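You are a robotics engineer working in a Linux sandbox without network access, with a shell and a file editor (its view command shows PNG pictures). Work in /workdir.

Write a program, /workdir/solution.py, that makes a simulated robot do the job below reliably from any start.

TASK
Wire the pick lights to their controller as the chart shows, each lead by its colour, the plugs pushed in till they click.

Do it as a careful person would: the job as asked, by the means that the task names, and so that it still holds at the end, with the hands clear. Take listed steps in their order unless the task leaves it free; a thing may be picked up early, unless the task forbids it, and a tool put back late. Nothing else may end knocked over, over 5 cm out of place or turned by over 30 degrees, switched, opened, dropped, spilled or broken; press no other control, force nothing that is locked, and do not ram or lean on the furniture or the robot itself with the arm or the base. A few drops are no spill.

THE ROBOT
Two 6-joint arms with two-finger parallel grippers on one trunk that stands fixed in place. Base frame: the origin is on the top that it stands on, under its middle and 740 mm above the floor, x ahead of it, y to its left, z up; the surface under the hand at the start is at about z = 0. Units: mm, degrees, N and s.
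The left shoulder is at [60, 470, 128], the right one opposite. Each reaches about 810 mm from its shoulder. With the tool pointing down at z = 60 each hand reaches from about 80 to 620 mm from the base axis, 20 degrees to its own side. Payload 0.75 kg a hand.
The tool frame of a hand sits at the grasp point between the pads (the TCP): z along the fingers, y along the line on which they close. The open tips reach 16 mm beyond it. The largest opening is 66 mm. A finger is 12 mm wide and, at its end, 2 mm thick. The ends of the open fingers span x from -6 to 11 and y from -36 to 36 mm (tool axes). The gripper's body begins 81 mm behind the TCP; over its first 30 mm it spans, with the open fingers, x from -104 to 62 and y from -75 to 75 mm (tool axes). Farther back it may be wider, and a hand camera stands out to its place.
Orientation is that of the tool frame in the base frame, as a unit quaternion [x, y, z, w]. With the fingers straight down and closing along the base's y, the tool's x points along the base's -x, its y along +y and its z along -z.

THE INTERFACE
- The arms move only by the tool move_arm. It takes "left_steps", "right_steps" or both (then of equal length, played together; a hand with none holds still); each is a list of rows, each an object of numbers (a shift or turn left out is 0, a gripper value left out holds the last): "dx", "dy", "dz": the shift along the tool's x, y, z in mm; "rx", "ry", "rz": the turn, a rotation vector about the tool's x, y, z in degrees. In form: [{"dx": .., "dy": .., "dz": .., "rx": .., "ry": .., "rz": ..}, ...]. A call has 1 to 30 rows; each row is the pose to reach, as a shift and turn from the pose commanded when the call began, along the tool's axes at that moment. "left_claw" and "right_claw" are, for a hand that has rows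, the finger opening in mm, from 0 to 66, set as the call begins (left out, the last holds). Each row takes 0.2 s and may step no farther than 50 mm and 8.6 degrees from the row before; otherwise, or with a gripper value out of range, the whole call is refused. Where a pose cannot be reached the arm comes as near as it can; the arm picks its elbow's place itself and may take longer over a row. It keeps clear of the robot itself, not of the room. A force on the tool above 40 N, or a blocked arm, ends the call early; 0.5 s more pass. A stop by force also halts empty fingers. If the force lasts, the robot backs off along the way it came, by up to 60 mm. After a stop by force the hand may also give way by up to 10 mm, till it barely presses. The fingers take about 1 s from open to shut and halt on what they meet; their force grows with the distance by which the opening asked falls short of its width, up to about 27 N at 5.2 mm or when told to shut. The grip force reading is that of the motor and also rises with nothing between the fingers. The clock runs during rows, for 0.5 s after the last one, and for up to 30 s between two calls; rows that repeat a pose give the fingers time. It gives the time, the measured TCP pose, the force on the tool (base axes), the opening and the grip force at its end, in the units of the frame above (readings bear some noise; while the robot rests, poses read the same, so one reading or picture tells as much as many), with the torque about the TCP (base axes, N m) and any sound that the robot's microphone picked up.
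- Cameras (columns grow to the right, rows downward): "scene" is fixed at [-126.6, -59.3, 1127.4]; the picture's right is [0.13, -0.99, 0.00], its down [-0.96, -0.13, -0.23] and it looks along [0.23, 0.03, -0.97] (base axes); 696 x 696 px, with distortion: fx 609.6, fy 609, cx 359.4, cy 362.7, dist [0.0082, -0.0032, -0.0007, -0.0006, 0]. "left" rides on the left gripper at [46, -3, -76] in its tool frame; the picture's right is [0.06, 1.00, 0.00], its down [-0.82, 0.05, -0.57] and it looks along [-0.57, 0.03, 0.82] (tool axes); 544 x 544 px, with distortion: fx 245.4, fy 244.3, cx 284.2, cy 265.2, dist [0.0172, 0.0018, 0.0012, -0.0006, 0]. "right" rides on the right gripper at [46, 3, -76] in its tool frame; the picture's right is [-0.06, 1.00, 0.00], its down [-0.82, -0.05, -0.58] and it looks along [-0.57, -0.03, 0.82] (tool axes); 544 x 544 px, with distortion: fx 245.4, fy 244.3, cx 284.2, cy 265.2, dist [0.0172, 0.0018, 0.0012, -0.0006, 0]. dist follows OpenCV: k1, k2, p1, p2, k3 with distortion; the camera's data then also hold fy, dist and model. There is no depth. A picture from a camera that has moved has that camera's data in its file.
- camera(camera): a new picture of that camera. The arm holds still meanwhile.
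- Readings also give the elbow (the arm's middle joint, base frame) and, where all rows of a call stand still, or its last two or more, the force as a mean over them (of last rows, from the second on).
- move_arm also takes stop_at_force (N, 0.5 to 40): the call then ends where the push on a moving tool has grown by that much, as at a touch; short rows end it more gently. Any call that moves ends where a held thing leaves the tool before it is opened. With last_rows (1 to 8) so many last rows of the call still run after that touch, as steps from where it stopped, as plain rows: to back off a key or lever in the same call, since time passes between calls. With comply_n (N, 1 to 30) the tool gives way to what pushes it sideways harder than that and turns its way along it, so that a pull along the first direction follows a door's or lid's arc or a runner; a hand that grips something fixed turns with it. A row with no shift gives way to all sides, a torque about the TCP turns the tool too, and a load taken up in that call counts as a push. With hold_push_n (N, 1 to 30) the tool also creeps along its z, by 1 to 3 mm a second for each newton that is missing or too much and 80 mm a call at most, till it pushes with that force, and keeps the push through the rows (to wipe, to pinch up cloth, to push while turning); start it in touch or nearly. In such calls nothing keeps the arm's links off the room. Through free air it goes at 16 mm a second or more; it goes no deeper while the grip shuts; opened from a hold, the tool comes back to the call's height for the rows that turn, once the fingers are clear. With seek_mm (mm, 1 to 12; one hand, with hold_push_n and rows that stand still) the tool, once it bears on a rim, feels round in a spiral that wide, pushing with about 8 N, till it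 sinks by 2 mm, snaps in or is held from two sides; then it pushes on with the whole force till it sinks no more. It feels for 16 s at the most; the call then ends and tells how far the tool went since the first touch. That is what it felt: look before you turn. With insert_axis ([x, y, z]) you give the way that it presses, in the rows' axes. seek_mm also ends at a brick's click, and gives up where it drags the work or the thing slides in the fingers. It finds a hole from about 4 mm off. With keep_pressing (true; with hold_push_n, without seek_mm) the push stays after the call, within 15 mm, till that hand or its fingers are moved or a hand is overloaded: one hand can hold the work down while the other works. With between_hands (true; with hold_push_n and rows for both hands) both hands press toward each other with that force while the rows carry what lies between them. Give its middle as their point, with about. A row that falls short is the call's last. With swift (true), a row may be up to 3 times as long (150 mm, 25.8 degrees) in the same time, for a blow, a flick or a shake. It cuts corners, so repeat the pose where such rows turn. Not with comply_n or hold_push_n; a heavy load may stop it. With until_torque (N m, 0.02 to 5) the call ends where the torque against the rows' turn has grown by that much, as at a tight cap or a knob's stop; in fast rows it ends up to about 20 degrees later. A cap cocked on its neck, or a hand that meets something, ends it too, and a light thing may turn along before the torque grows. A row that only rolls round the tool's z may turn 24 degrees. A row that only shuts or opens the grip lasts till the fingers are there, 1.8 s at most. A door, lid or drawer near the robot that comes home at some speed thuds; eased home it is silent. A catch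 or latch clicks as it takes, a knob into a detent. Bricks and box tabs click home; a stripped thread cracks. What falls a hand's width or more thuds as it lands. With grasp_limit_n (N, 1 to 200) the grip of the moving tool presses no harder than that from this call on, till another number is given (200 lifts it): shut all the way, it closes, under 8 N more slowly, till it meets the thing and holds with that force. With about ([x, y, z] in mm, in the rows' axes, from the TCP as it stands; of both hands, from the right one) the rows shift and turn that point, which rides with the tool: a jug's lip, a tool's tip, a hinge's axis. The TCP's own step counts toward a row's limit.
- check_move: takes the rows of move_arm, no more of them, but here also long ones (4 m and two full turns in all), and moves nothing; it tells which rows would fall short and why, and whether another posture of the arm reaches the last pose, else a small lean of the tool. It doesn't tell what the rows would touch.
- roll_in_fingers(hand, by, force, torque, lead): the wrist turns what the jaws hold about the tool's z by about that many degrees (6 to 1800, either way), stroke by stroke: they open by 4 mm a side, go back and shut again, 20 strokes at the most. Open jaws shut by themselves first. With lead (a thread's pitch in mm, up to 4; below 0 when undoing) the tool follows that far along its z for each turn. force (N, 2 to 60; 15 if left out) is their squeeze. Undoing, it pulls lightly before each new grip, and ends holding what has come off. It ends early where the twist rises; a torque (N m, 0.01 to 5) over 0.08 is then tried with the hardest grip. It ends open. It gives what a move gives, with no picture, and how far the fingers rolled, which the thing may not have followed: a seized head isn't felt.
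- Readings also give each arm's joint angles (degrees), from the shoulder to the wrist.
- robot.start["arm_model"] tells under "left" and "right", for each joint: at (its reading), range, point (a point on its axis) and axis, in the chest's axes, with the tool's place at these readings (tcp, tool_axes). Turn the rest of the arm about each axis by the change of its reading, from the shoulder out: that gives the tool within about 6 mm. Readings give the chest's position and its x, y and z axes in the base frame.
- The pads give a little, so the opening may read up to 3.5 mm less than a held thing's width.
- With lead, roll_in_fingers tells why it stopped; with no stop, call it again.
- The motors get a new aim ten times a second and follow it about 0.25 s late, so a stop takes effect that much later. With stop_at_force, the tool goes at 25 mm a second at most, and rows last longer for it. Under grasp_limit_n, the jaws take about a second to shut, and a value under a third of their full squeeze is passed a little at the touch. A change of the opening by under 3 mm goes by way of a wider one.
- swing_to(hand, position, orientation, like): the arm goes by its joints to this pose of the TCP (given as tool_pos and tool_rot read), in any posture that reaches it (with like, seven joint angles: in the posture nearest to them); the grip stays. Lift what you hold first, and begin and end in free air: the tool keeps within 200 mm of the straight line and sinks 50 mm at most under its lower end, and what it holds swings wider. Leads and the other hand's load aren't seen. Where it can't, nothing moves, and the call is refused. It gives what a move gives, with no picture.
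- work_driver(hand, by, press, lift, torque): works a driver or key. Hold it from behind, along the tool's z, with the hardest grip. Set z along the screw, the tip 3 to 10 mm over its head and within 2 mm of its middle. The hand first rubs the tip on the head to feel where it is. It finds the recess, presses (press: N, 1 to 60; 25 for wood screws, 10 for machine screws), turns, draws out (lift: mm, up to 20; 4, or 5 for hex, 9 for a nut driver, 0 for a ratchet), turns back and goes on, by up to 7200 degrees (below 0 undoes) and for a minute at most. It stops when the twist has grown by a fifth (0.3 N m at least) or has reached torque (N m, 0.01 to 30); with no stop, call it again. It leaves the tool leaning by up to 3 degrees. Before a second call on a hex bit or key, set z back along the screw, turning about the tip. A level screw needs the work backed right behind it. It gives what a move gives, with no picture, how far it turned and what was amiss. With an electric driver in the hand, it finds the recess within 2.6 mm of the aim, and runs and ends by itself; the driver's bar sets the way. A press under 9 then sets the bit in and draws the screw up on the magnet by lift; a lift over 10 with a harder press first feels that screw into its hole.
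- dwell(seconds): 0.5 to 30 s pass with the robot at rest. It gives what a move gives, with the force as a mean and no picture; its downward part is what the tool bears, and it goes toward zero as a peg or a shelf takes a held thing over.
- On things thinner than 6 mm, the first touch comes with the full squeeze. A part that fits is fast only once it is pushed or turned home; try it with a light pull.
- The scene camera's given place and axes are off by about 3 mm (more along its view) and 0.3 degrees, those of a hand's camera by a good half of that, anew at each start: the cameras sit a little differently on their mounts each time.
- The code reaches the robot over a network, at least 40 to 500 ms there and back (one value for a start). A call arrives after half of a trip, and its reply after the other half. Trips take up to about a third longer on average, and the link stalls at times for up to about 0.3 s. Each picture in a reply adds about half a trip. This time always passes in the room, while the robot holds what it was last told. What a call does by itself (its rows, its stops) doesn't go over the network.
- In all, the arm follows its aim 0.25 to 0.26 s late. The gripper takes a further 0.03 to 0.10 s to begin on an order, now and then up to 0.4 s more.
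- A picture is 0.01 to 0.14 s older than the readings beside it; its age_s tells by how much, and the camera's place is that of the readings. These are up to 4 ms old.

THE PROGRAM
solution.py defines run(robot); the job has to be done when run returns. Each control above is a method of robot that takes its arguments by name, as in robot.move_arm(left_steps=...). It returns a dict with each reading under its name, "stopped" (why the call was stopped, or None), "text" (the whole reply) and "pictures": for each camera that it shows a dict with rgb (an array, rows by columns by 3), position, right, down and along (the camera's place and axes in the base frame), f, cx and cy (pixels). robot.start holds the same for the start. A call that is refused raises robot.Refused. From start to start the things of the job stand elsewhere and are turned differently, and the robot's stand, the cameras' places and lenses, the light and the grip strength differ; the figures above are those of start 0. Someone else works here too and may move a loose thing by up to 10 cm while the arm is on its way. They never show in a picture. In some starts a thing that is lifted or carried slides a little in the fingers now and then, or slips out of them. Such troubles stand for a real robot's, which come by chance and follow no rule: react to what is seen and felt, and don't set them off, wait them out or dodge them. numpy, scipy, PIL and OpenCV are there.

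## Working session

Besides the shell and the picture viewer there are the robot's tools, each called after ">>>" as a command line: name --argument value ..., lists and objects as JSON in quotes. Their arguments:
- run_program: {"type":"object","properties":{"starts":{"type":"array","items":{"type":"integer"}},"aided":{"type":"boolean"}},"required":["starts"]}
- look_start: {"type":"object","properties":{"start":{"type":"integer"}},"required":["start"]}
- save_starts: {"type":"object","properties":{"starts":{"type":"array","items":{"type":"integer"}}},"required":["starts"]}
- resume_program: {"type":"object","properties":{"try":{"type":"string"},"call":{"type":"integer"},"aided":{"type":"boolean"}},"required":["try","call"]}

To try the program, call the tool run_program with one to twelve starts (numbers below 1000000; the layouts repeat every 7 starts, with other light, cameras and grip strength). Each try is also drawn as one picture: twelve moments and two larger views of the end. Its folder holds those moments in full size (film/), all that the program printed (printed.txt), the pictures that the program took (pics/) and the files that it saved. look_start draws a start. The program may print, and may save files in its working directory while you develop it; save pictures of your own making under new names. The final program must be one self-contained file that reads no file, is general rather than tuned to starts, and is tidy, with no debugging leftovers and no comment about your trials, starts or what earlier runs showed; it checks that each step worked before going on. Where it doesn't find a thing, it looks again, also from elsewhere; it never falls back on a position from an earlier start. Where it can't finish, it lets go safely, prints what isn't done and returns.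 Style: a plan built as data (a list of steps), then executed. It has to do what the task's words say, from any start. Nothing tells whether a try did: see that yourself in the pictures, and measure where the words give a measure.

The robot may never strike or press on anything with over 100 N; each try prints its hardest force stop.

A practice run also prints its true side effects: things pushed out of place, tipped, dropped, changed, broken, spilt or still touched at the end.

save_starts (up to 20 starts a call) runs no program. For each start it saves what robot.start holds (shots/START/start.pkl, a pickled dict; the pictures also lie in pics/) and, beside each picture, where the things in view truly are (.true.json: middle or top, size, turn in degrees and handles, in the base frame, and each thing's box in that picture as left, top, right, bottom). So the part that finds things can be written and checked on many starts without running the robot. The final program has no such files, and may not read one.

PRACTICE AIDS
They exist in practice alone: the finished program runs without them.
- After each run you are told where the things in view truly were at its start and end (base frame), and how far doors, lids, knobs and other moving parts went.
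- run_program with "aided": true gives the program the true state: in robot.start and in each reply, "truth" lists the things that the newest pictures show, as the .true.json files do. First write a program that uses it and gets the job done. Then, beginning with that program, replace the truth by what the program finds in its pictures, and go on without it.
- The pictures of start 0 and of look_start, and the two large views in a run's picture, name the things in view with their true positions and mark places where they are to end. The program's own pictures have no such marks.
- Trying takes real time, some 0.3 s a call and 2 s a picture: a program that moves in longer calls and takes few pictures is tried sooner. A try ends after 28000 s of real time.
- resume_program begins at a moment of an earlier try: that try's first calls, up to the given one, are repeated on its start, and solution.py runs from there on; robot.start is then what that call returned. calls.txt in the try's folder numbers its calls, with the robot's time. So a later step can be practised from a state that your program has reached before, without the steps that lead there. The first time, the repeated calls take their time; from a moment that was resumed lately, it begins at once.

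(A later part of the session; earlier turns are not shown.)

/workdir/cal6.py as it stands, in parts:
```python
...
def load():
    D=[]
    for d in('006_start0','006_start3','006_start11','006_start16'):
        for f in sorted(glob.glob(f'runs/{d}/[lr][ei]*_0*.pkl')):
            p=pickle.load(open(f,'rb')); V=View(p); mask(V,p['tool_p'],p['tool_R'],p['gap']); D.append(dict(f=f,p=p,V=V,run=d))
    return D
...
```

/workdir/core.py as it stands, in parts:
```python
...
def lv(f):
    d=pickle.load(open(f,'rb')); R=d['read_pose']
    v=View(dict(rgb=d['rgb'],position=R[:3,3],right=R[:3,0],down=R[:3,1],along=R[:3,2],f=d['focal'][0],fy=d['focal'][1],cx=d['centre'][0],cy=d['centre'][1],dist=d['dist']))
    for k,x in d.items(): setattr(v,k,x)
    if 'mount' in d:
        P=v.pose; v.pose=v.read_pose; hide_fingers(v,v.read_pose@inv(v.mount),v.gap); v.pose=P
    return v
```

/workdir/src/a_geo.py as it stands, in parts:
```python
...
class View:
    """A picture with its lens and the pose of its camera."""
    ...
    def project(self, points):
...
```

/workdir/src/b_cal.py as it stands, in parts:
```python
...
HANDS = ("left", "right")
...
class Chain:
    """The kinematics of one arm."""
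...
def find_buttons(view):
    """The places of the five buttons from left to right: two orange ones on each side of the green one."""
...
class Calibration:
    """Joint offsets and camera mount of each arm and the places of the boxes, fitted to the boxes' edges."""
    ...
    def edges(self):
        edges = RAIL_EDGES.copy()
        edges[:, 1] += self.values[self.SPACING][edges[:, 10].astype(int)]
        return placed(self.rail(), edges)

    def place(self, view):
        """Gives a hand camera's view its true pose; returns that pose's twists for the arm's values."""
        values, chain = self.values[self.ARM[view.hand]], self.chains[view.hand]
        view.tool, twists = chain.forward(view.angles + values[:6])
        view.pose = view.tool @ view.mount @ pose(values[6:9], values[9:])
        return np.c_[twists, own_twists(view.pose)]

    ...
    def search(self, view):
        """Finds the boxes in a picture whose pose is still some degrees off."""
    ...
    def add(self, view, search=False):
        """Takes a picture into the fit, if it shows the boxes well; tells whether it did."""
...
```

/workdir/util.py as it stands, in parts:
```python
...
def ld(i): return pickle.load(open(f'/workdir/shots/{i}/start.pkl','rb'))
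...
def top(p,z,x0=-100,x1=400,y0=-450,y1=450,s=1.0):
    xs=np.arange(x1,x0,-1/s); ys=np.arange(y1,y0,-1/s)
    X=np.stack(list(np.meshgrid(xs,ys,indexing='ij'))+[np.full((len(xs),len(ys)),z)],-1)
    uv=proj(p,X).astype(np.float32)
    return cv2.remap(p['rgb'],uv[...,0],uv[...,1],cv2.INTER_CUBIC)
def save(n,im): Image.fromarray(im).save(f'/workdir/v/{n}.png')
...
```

```bash
cd /workdir; cat src/exp0.py src/exp2.py; cat core.py; cat t4.py
```

```text
def setup(robot,hands=HANDS):
    chains={h:Chain(robot.start,h) for h in HANDS}; A={h:Arm(robot,h,chains[h]) for h in HANDS}
    for h,sg in(('left',1),('right',-1)): A[h].go(hand_pose((230,sg*420,230)),tag='aside')
    C=Calibration(chains,find_buttons(View(robot.camera(camera='scene')['pictures']['scene'])))
    for h,sg in(('left',1),('right',-1)):
        a=A[h]; a.calibration=C; boxes=[0,1,2] if sg>0 else [4,3,2]; ok=0
        if h not in hands: continue
        for b,(x,y,z),yaw,lean,roll in ((0,(-70,-30,125),0,0,0),(0,(-60,-55,65),25,25,12),(1,(-75,60,70),-28,0,14),(1,(-50,0,55),0,15,0),(2,(-75,55,75),-25,20,-14),(2,(-60,0,60),0,10,0),(2,(-75,-25,70),22,0,0)):
            T=C.box(boxes[b])@hand_pose((x,y*sg,z),yaw*sg,lean,roll*sg)
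            a.go(T,tag='survey'); v=a.look(); g=C.add(v,search=ok<2); ok+=g; say('   fit',g)
        a.go(hand_pose((170,sg*100,130)),hand_pose((230,sg*420,200)),tag='aside')
        say(h,C.values[C.ARM[h]],np.sqrt(np.diag(np.linalg.inv(C.information)))[C.ARM[h]])
    say('rail',C.values[24:])
    return A,C
def truth_plugs(robot,colour):
    T=robot.camera(camera='scene')['truth']
    return sorted([(t['centre'],t['yaw']+90,t['tilt']) for t in T if t['name']==colour+' plug'],key=lambda t:-t[0][1])
def grip_pose(plug,lean=15,back=3,z=19.8):
    g=flat(plug[0,3],plug[1,3],0,heading_of(plug))@hand_pose((-back,0,z),0,lean); return g
def up(T,z): return pose((0,0,z))@T
def pick(robot,a,C,colour,c,yaw):
    z0=C.values[26]; plug=flat(c[0],c[1],z0+6.5,yaw)@pose((-1.5,0,0))
    a.go(up(grip_pose(plug),90),up(grip_pose(plug),30),claw=34,tag='hover'); v=a.look()
    f=fit_plug([v],colour,plug,(5,5,.7,2,2,5),(16,12,8,6,4,3,2,2)); say('   table',show(f.pose),f.share,f.spread)
    a.go(up(grip_pose(f.pose),z0+8),step=10,tag='near'); v1=a.look()
    f=fit_plug([v,v1],colour,f.pose,(5,5,.7,2,2,5)); say('   table',show(f.pose),f.share,f.spread)
    a.go(up(grip_pose(f.pose),z0),step=4,tag='down')
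    a.go(a.tool,claw=0,hold=6,tag='grip'); v=a.look()
    f=fit_plug([v],colour,f.pose,(3,3,.3,1,1,3)); say('   gripped',show(f.pose),f.share,f.spread); held=inv(a.tool)@f.pose; say('   held',show(held))
    g=fit_plug([v],colour,f.pose,(3,3,3,2,5,3)); say('   free',show(g.pose),g.share,g.spread)
    a.go(up(a.tool,25),step=15,tag='lift')
    return held
def inhand(a,colour,held):
    v=a.look(); g=fit_plug([v],colour,a.tool@held,(3,3,3,2,5,3)); say('   inhand diff',show(inv(a.tool@held)@g.pose),g.share,g.spread); return v
def rehold(a,colour,held):
    v=a.look(); g=fit_plug([v],colour,a.tool@held,(3,3,3,2,5,3)); say('   inhand diff',show(inv(a.tool@held)@g.pose),g.share); return inv(a.tool)@g.pose,v
def run(robot):
    try:
        A,C=setup(robot)
        for h,colour,k,port,test in(('left','green',1,4,True),('right','yellow',1,8,True),('right','yellow',0,7,False)):
            a=A[h]; c,yaw,_=truth_plugs(robot,colour)[k]; say(c,yaw)
            if k==0: c,yaw,_=min(truth_plugs(robot,colour),key=lambda t:t[0][2])
            held=pick(robot,a,C,colour,c,yaw)
            P=C.port(port); at=lambda d,y=0,z=0:P@pose((d-TIP,y,z))@inv(held)
            tip=lambda:show(inv(P)@a.tool@held@pose((TIP,0,0)))
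            a.go(at(-45),at(-18),step=25,tag='front'); held,v=rehold(a,colour,held); say('   port fit',C.add(v)); P=C.port(port)
            def line(y,z):
                a.go(at(-6,y,z),step=4,tag='app'); a.go(at(-3,y,z),step=2,tag='app')
            if test:
                for y,z in((0,0),(1.5,0),(3,0),(-1.5,0),(-3,0),(0,1.5),(0,3),(0,-1.5),(0,-3)):
                    line(y,z); t0=tip(); a.press(at(4,y,z),P[:3,3],P[:3,0]*3,tag='probe'); say('   PROBE',y,z,'from',t0[:3],'to',tip())
                    t=tip(); a.press(at(-6,t[1],t[2]),P[:3,3],P[:3,0]*0,tag='back')
                    if tip()[0]>-2: a.press(at(-6,t[1],t[2]),P[:3,3],P[:3,0]*-5,tag='back2')
                    a.go(at(-10),step=3,tag='out')
                held,v=rehold(a,colour,held)
            line(0,0); a.press(at(5),P[:3,3],P[:3,0]*3,tag='enter'); say('   tip',tip())
            for F in(6,10,14,18,22,26):
                t=tip(); a.press(at(13,t[1],t[2]),P[:3,3],P[:3,0]*F,rows=4,tag='push %d'%F); say('   tip',tip())
                if 'snap' in a.reply['text']: break
            rehold(a,colour,held)
            a.press(a.tool,P[:3,3],np.zeros(3),tag='relax'); say('   tip',tip())
            a.go(a.tool,claw=30,hold=3,tag='open')
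            a.go(pose((-10,0,30))@a.tool,step=15,tag='away'); v=a.look()
            g=fit_plug([v],colour,P@pose((-BODY[0],0,0)),(5,2,2,3,3,3)); say('   seated',show(inv(P)@g.pose@pose((BODY[0],0,0))),g.share,g.spread)
            a.go(pose((-30,0,40))@a.tool,step=15,tag='away')
            if h=='left': a.go(hand_pose((170,200,150)),hand_pose((230,420,200)))
    finally:
        pickle.dump(LOG,open('log.pkl','wb'))
import glob,pickle,time,sys,json,os
from util import ld,save,sheet
exec(''.join(open('/workdir/src/'+f).read() for f in('a_geo.py','b_cal.py','c_plug.py','d_arm.py')))
np.set_printoptions(precision=1,suppress=True,linewidth=200)
def show(T): return np.r_[T[:3,3],Rotation.from_matrix(T[:3,:3]).as_euler('xyz',degrees=True)]
def things(i): return json.load(open(f'/workdir/shots/{i}/pics/000_scene.true.json'))['things']
def lv(f):
    d=pickle.load(open(f,'rb')); R=d['read_pose']
    v=View(dict(rgb=d['rgb'],position=R[:3,3],right=R[:3,0],down=R[:3,1],along=R[:3,2],f=d['focal'][0],fy=d['focal'][1],cx=d['centre'][0],cy=d['centre'][1],dist=d['dist']))
    for k,x in d.items(): setattr(v,k,x)
    if 'mount' in d:
        P=v.pose; v.pose=v.read_pose; hide_fingers(v,v.read_pose@inv(v.mount),v.gap); v.pose=P
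    return v
from core import *
s=ld(0); ch={h:Chain(s,h) for h in HANDS}; C=Calibration(ch,find_buttons(View(s['pictures']['scene'])))
v=lv('runs/008_start0/v000.pkl')
def draw(v,pts,im=None):
    im=cv2.resize(v.rgb,None,fx=3,fy=3,interpolation=2)
    for u in pts: cv2.circle(im,tuple((u*3+1).round().astype(int)),2,(255,0,0),-1)
    return im[::-1,::-1][520:1020,350:1350]
C.place(v); a=draw(v,v.project(C.edges()[:,:3])); r=C.search(v); b=draw(v,r.pixels); print(C.add(v,True),C.values[:12],C.values[24:]); c=draw(v,v.project(C.edges()[:,:3]))
save('s',np.vstack([a,b,c]))
```

```bash
cd /workdir; cat util.py; head -40 runs/008_start0/log.txt; ls runs/008_start0 | head -80; ls runs/006_start0 | head -50
```

```text
import pickle, json, numpy as np, cv2
from PIL import Image
def ld(i): return pickle.load(open(f'/workdir/shots/{i}/start.pkl','rb'))
def proj(p,X):
    X=np.asarray(X,float); d=X-np.asarray(p['position'])
    z=d@np.asarray(p['along']); x=d@np.asarray(p['right'])/z; y=d@np.asarray(p['down'])/z
    k1,k2,p1,p2,k3=p['dist']; r2=x*x+y*y; s=1+k1*r2+k2*r2*r2+k3*r2**3
    xd=x*s+2*p1*x*y+p2*(r2+2*x*x); yd=y*s+p1*(r2+2*y*y)+2*p2*x*y
    return np.stack([p['f']*xd+p['cx'],p['fy']*yd+p['cy']],-1)
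def ray(p,uv):
    K=np.array([[p['f'],0,p['cx']],[0,p['fy'],p['cy']],[0,0,1]])
    n=cv2.undistortPoints(np.array(uv,float).reshape(-1,1,2),K,np.array(p['dist'],float)).reshape(-1,2)
    return n[:,:1]*np.array(p['right'])+n[:,1:]*np.array(p['down'])+np.array(p['along'])
def top(p,z,x0=-100,x1=400,y0=-450,y1=450,s=1.0):
    xs=np.arange(x1,x0,-1/s); ys=np.arange(y1,y0,-1/s)
    X=np.stack(list(np.meshgrid(xs,ys,indexing='ij'))+[np.full((len(xs),len(ys)),z)],-1)
    uv=proj(p,X).astype(np.float32)
    return cv2.remap(p['rgb'],uv[...,0],uv[...,1],cv2.INTER_CUBIC)
def save(n,im): Image.fromarray(im).save(f'/workdir/v/{n}.png')
import glob,os
def sheet(files,name,cols=4,s=1.0,rot=True):
    ims=[]
    for f in files:
        im=np.array(Image.open(f).convert('RGB'))
        if rot and 'scene' not in f and 'film' not in f: im=im[::-1,::-1].copy()
        im=cv2.resize(im,(int(544*s),int(544*s)),interpolation=cv2.INTER_AREA if s<1 else cv2.INTER_CUBIC)
        cv2.putText(im,os.path.basename(f)[:-4],(5,20),0,0.6,(255,255,0),2); ims.append(im)
    while len(ims)%cols: ims.append(ims[0]*0)
    save(name,np.vstack([np.hstack(ims[i:i+cols]) for i in range(0,len(ims),cols)]))
2 left aside to [230. 420. 230.] err [-1.2 -0.4 -0.  -0.  -0.5 -0.1] F [ 1.9 -0.4  1.9] gap 65.9
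4 right aside to [ 230. -420.  230.] err [-0.2 -0.   1.5  0.2 -0.3 -0.2] F [3.2 1.2 1.1] gap 66.0
7 left survey to [170.9 266.8 125. ] err [ 1.   0.6  0.1  0.5 -0.2  0.3] F [-1.1  0.4  1.2] gap 65.9
   view 0
   fit True
10 left survey to [167.8 233.9  63.5] err [ 3.6  0.9 -1.5  0.5 -0.5 -0.4] F [0.5 3.8 0.5] gap 65.9
   view 1
   fit False
13 left survey to [153.2 189.2  68.5] err [ 1.1  0.9 -0.6  0.   0.3  0.3] F [-1.4  3.7 -0.3] gap 65.9
   view 2
   fit False
16 left survey to [178.8 129.4  53.5] err [ 0.6  1.3 -0.9  0.2 -0.   0.1] F [-0.3  4.   1.5] gap 65.9
   view 3
   fit False
19 left survey to [154.9  13.9  73.5] err [-0.4  1.4  0.   0.5 -0.4  0.2] F [-0.4  4.5  1.1] gap 65.9
   view 4
   fit True
22 left survey to [182.7 -45.6  58.1] err [ 0.4 -1.7 -0.2 -0.1 -0.2 -0.6] F [-1.8  7.  -1.2] gap 65.9
   view 5
   fit False
24 left survey to [167.7 -70.6  68.1] err [-0.1 -0.5 -1.1  0.3  0.2  0.1] F [-1.6  9.8 -0.8] gap 65.9
   view 6
   fit False
29 left aside to [230. 420. 200.] err [-1.8  3.1 -3.9 -1.1 -0.2 -0.2] F [ 0.5 -0.9 -3.2] gap 65.9
left [-0.   2.8 -6.2  4.4  3.6 -2.1  1.5 -0.5 -3.8 -0.2 -0.1 -0.1] [0.7 0.4 0.5 0.4 0.5 0.8 1.6 1.6 1.5 0.3 0.3 0.3]
31 right survey to [ 172.7 -345.9  123.1] err [-0.3 -1.4 -2.1 -6.4  5.5  0.3] F [ 0.8 -0.1  2.9] gap 66.0
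   view 7
   fit True
34 right survey to [ 178.1 -314.5   63.1] err [ 1.5  1.6  0.3  0.3 -0.4 -0. ] F [-1.1 -4.1  0.3] gap 66.0
   view 8
   fit True
37 right survey to [ 161.4 -270.7   67.7] err [-0.  -0.9  0.9 -0.4  0.1 -0.3] F [-1.9 -4.1 -1.2] gap 66.0
   view 9
   fit True
40 right survey to [ 184.5 -211.1   52.5] err [-0.6 -1.6 -0.9 -0.3  0.3  0.2] F [-2.1 -4.2  0.4] gap 66.0
   view 10
   fit True
42 right survey to [160.7 -95.4  72.6] err [ 1.4  0.2 -1.2 -0.4 -0.2 -0.1] F [-1.4 -5.1 -0.1] gap 66.0
   view 11
   fit True
calls.txt
film
film.png
log.pkl
log.txt
pics
printed.txt
solution.py
v000.pkl
v001.pkl
v002.pkl
v003.pkl
v004.pkl
v005.pkl
v006.pkl
v007.pkl
v008.pkl
v009.pkl
v010.pkl
v011.pkl
v012.pkl
v013.pkl
v014.pkl
v015.pkl
v016.pkl
v017.pkl
v018.pkl
v019.pkl
v020.pkl
v021.pkl
v022.pkl
v023.pkl
v024.pkl
v025.pkl
v026.pkl
v027.pkl
v028.pkl
v029.pkl
v030.pkl
v031.pkl
v032.pkl
v033.pkl
calls.txt
film
film.png
left_000.pkl
left_001.pkl
left_002.pkl
left_003.pkl
left_004.pkl
left_005.pkl
left_006.pkl
left_007.pkl
left_008.pkl
left_009.pkl
left_010.pkl
left_011.pkl
left_012.pkl
left_013.pkl
left_014.pkl
left_015.pkl
left_016.pkl
left_017.pkl
log.pkl
log.txt
pics
printed.txt
right_000.pkl
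right_001.pkl
right_002.pkl
right_003.pkl
right_004.pkl
right_005.pkl
right_006.pkl
right_007.pkl
right_008.pkl
right_009.pkl
right_010.pkl
right_011.pkl
right_012.pkl
right_013.pkl
right_014.pkl
right_015.pkl
right_016.pkl
right_017.pkl
solution.py
```

View /workdir/start0/pics/000_scene.png

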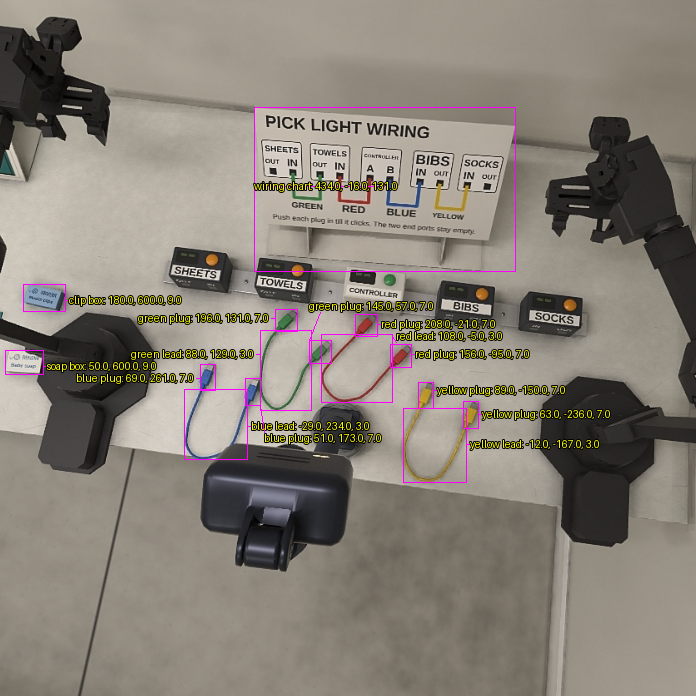

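```bash
cd /workdir; cat > t5.py <<'E'
from core import *
s=ld(0); ch={h:Chain(s,h) for h in HANDS}; C=Calibration(ch,find_buttons(View(s['pictures']['scene'])))
def draw(v,pts,pts2=None):
    im=cv2.resize(v.rgb,None,fx=1.0,fy=1.0,interpolation=2)
    for u in pts: cv2.circle(im,tuple((u).clip(-99,999).round().astype(int)),1,(255,0,0),-1)
    if pts2 is not None:
      for u in pts2: cv2.circle(im,tuple((u).clip(-99,999).round().astype(int)),1,(0,255,255),-1)
    return im[::-1,::-1][100:500]
ims=[];ok=0
for i in range(6):
    v=lv('runs/008_start0/v%03d.pkl'%i); C.place(v); p0=v.project(C.edges()[:,:3]); r=C.search(v)
    g=C.add(v,ok<2); ok+=g; print(i,g,C.values[:12],C.values[24:]); ims.append(draw(v,p0,r.pixels if r else None))
save('s',np.vstack([np.hstack(ims[:3]),np.hstack(ims[3:6])]))
E
python3 t5.py
```

```text
0 True [ 0.1 -0.4 -0.5  0.2 -1.2 -0.5  0.   0.1 -0.2 -0.  -0.  -0. ] [ 243.   -34.5   -0.2   -0.1  329.8  170.3    0.  -170.1 -330.4]
1 True [-0.3  0.2 -0.7 -0.  -1.6 -1.3  0.8  0.8 -1.  -0.1  0.  -0. ] [ 244.6  -35.    -0.2   -0.5  329.8  170.3    0.  -170.1 -330.4]
2 True [-0.3  0.  -0.4  0.2 -1.6 -1.   2.3 -0.3 -2.3 -0.1  0.1 -0. ] [ 241.7  -32.7   -0.8   -0.4  330.1  170.1    0.  -170.1 -330.4]
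3 True [-0.   0.1 -0.2  0.3 -1.7 -0.5  2.7  0.3 -3.  -0.1  0.1 -0. ] [ 241.   -31.9   -1.    -0.1  330.2  170.1    0.  -170.1 -330.4]
4 True [-0.   0.1 -0.2  0.3 -1.7 -0.5  2.6  0.3 -2.9 -0.1  0.1 -0. ] [ 241.2  -32.1   -1.    -0.1  330.3  170.2   -0.  -170.1 -330.4]
5 True [-0.   0.1  0.   0.3 -1.8 -0.5  2.5  0.5 -3.5 -0.2  0.1 -0. ] [ 240.6  -30.9   -1.2   -0.1  329.8  169.7    0.  -170.1 -330.4]
```

View /workdir/v/s.png

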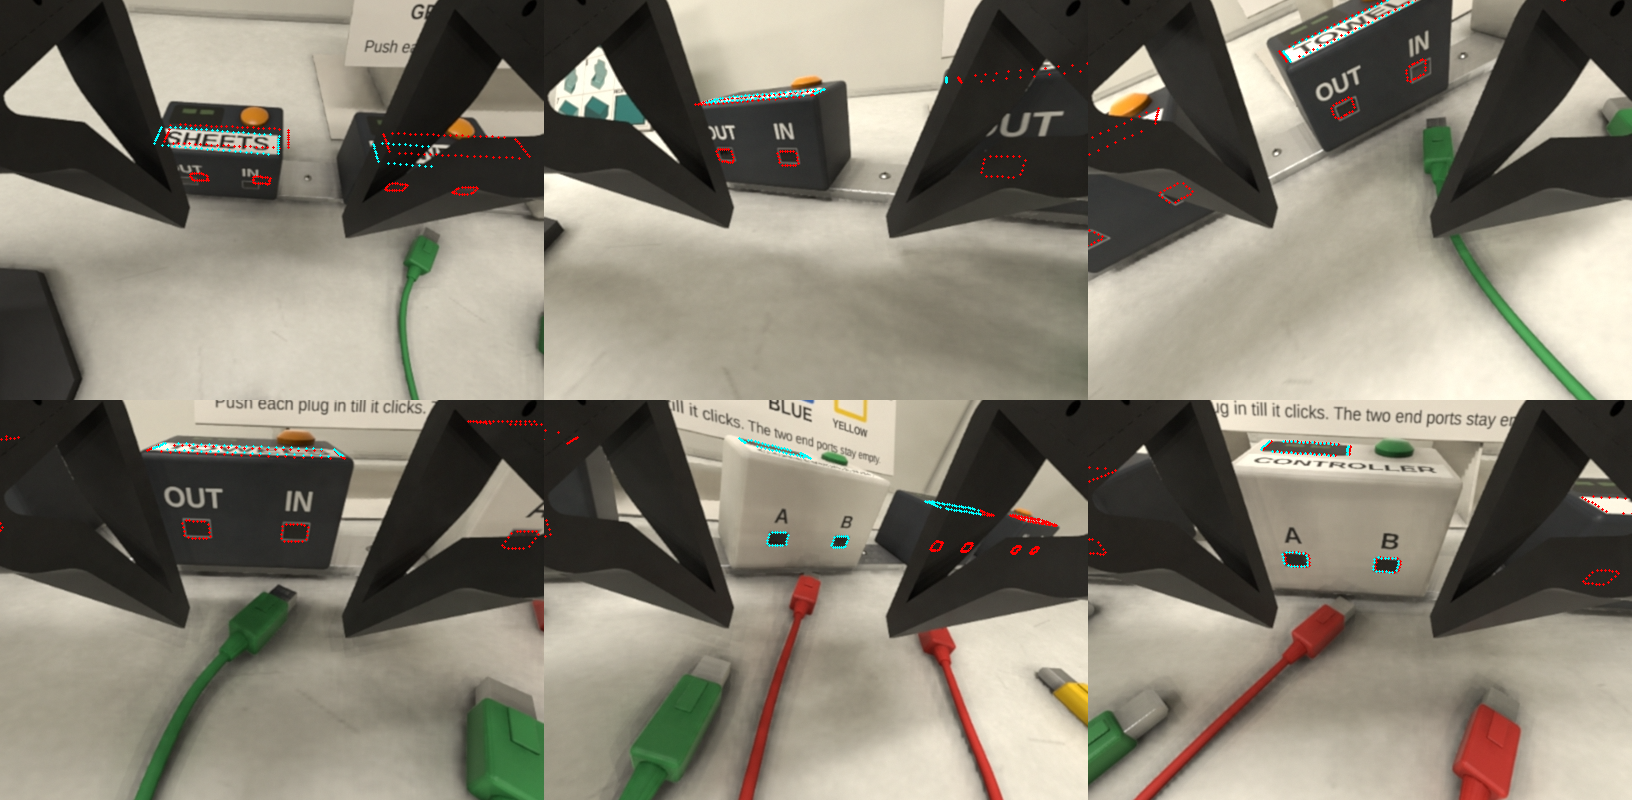

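```bash
cd /workdir; diff runs/008_start0/solution.py solution.py && echo same; ls runs/008_start0/pics | head -12; cat runs/008_start0/pics/*001*scene*.json 2>/dev/null | head -30; tail -n +41 runs/008_start0/log.txt | head -12
```

```text
same
000_left.json
000_left.png
000_right.json
000_right.png
000_scene.json
000_scene.png
003_scene.json
003_scene.png
005_left.json
005_left.png
008_left.json
008_left.png
44 right survey to [174.3 -34.7  57.6] err [ 0.7 -0.2 -0.8  0.1 -0.4 -0.1] F [-1.7 -5.6 -0.5] gap 66.0
   view 12
   fit True
47 right survey to [159.1  -9.2  68.2] err [-0.7  0.3  0.5 -0.2 -0.1  0.2] F [-1.8 -6.8 -1.6] gap 66.0
   view 13
   fit True
51 right aside to [ 230. -420.  200.] err [-2.2 -0.5 -2.2  1.3  0.4  0. ] F [ 0.4 -1.  -3. ] gap 66.0
right [ 0.9  0.4  0.5 -4.2  0.2 -0.5 -1.4 -0.9 -1.3 -0.4 -0.2 -0.1] [0.2 0.1 0.2 0.1 0.2 0.3 0.5 0.6 0.5 0.1 0.2 0.3]
rail [ 234.7  -34.8   -1.8   -0.3  326.   170.3    0.  -175.6 -330.5]
[145.0, 57.0, 7.0] -35.0
56 left hover to [141.3  59.6  49.8] err [ 6.6 -2.2  0.1  0.1 -0.4  0.3] F [-1.  -1.2  3. ] gap 33.8
   view 14
```

```bash
cd /workdir; cat >> core.py <<'E'
def pic(f):
    from PIL import Image
    d=json.load(open(f[:-4]+'.json')); d['rgb']=np.array(Image.open(f).convert('RGB')); return d
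E
sed -i 's/find_buttons(View(s\[.pictures.\]\[.scene.\]))/find_buttons(View(pic("runs\/008_start0\/pics\/003_scene.png")))/' t5.py; python3 t5.py
```

```text
0 True [ 0.1 -2.2 -2.9  6.1  4.7 -2.4 -0.   1.1 -1.6  0.  -0.   0. ] [ 230.4  -40.3   -1.5    0.5  329.8  170.3    0.  -170.2 -330.4]
1 False [ 0.1 -2.2 -2.9  6.1  4.7 -2.4 -0.   1.1 -1.6  0.  -0.   0. ] [ 230.4  -40.3   -1.5    0.5  329.8  170.3    0.  -170.2 -330.4]
2 False [ 0.1 -2.2 -2.9  6.1  4.7 -2.4 -0.   1.1 -1.6  0.  -0.   0. ] [ 230.4  -40.3   -1.5    0.5  329.8  170.3    0.  -170.2 -330.4]
3 False [ 0.1 -2.2 -2.9  6.1  4.7 -2.4 -0.   1.1 -1.6  0.  -0.   0. ] [ 230.4  -40.3   -1.5    0.5  329.8  170.3    0.  -170.2 -330.4]
4 True [-0.   2.8 -6.2  4.4  3.6 -2.1  1.5 -0.5 -3.8 -0.2 -0.1 -0.1] [ 242.7  -45.6   -1.9    0.   322.3  170.3    0.  -170.2 -330.4]
5 False [-0.   2.8 -6.2  4.4  3.6 -2.1  1.5 -0.5 -3.8 -0.2 -0.1 -0.1] [ 242.7  -45.6   -1.9    0.   322.3  170.3    0.  -170.2 -330.4]
```

View /workdir/v/s.png

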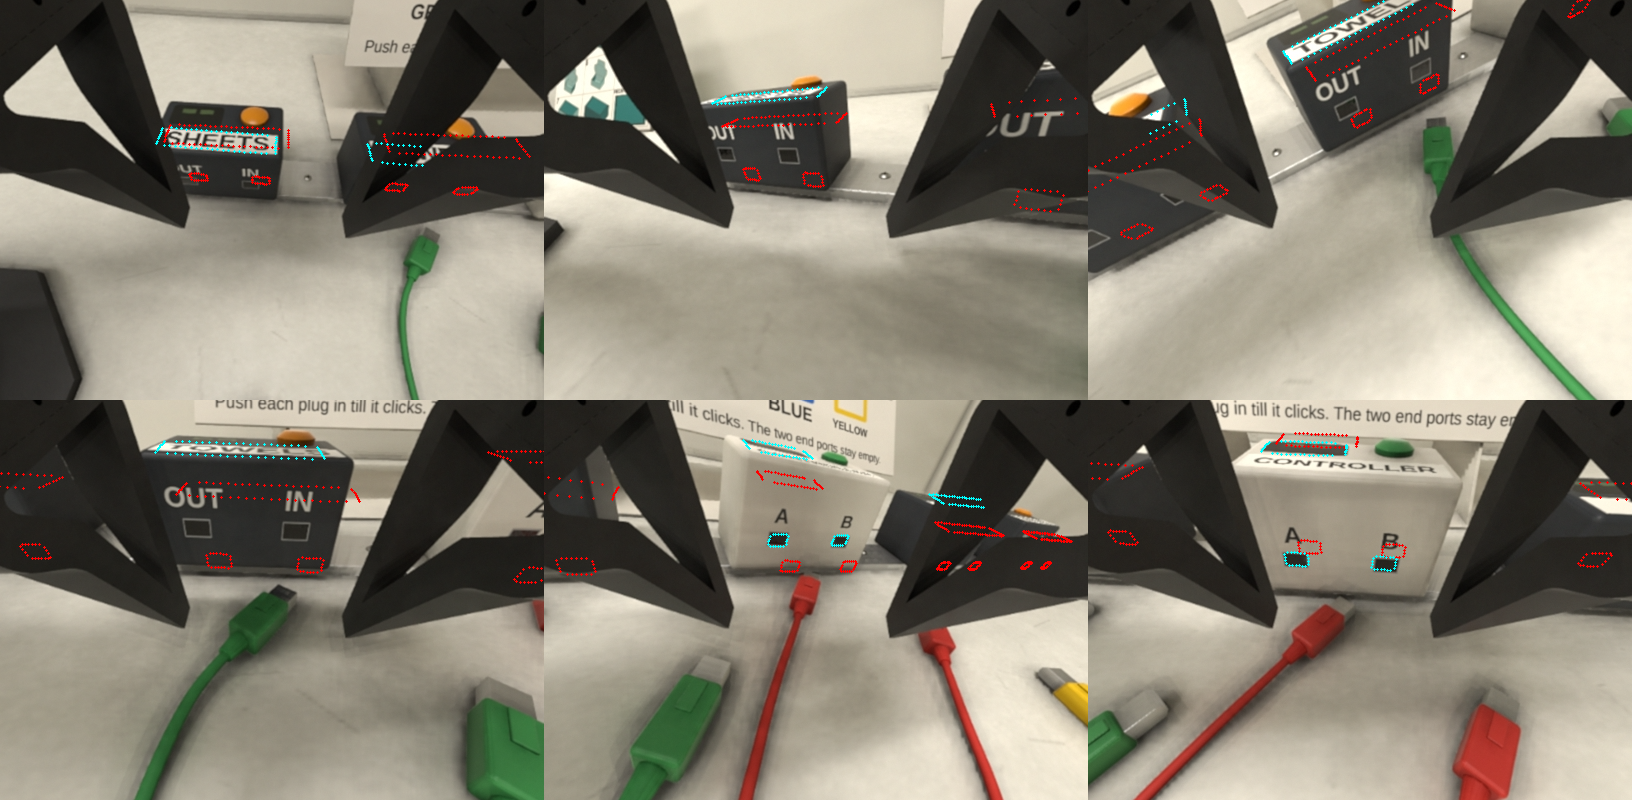

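```bash
cd /workdir; cat > t6.py <<'E'
from core import *
from util import top
s=ld(0)
for h in HANDS: print(Chain(s,h).limits.T, Chain(s,h).points)
ims=[]
for i in range(7):
    s=ld(i); im=top(s['pictures']['scene'],8,-160,330,-450,450,0.85)
    P=lambda x,y:(int((450-y)*.85),int((330-x)*.85))
    for (a,b),c in zip(((274,166),(114,-4),(-56,-174),(-226,-334)),((0,160,0),(255,0,0),(0,0,255),(200,160,0))):
        r=(a-b)/2; L=(290-np.pi*r)/2; pts=[P(234,a)]+[P(196-L-r*np.sin(t),(a+b)/2+r*np.cos(t)) for t in np.linspace(0,np.pi,20)]+[P(234,b)]
        cv2.polylines(im,[np.array(pts)],False,c,1)
    cv2.putText(im,str(i),(5,20),0,0.7,(255,255,0),2); ims.append(im)
ims.append(ims[0]*0)
save('s',np.vstack([np.hstack(ims[i:i+2]) for i in range(0,8,2)]))
E
python3 t6.py
```

```text
[[-175. -104.    2. -175. -105. -175.]
 [ 175.   70.  178.  175.  126.  175.]] [[ 59.9 470.   79.9]
 [ 59.9 470.  127.9]
 [ 99.5 469.9 431.2]
 [299.2 469.3 441.9]
 [399.  469.  447.2]
 [397.6 469.3 342.4]]
[[-175. -104.    2. -175. -105. -175.]
 [ 175.   70.  178.  175.  126.  175.]] [[  59.9 -470.    79.9]
 [  59.9 -470.   127.9]
 [  62.6 -468.7  433.8]
 [ 243.  -383.5  447. ]
 [ 333.3 -340.9  453.6]
 [ 331.9 -341.2  348.9]]
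```

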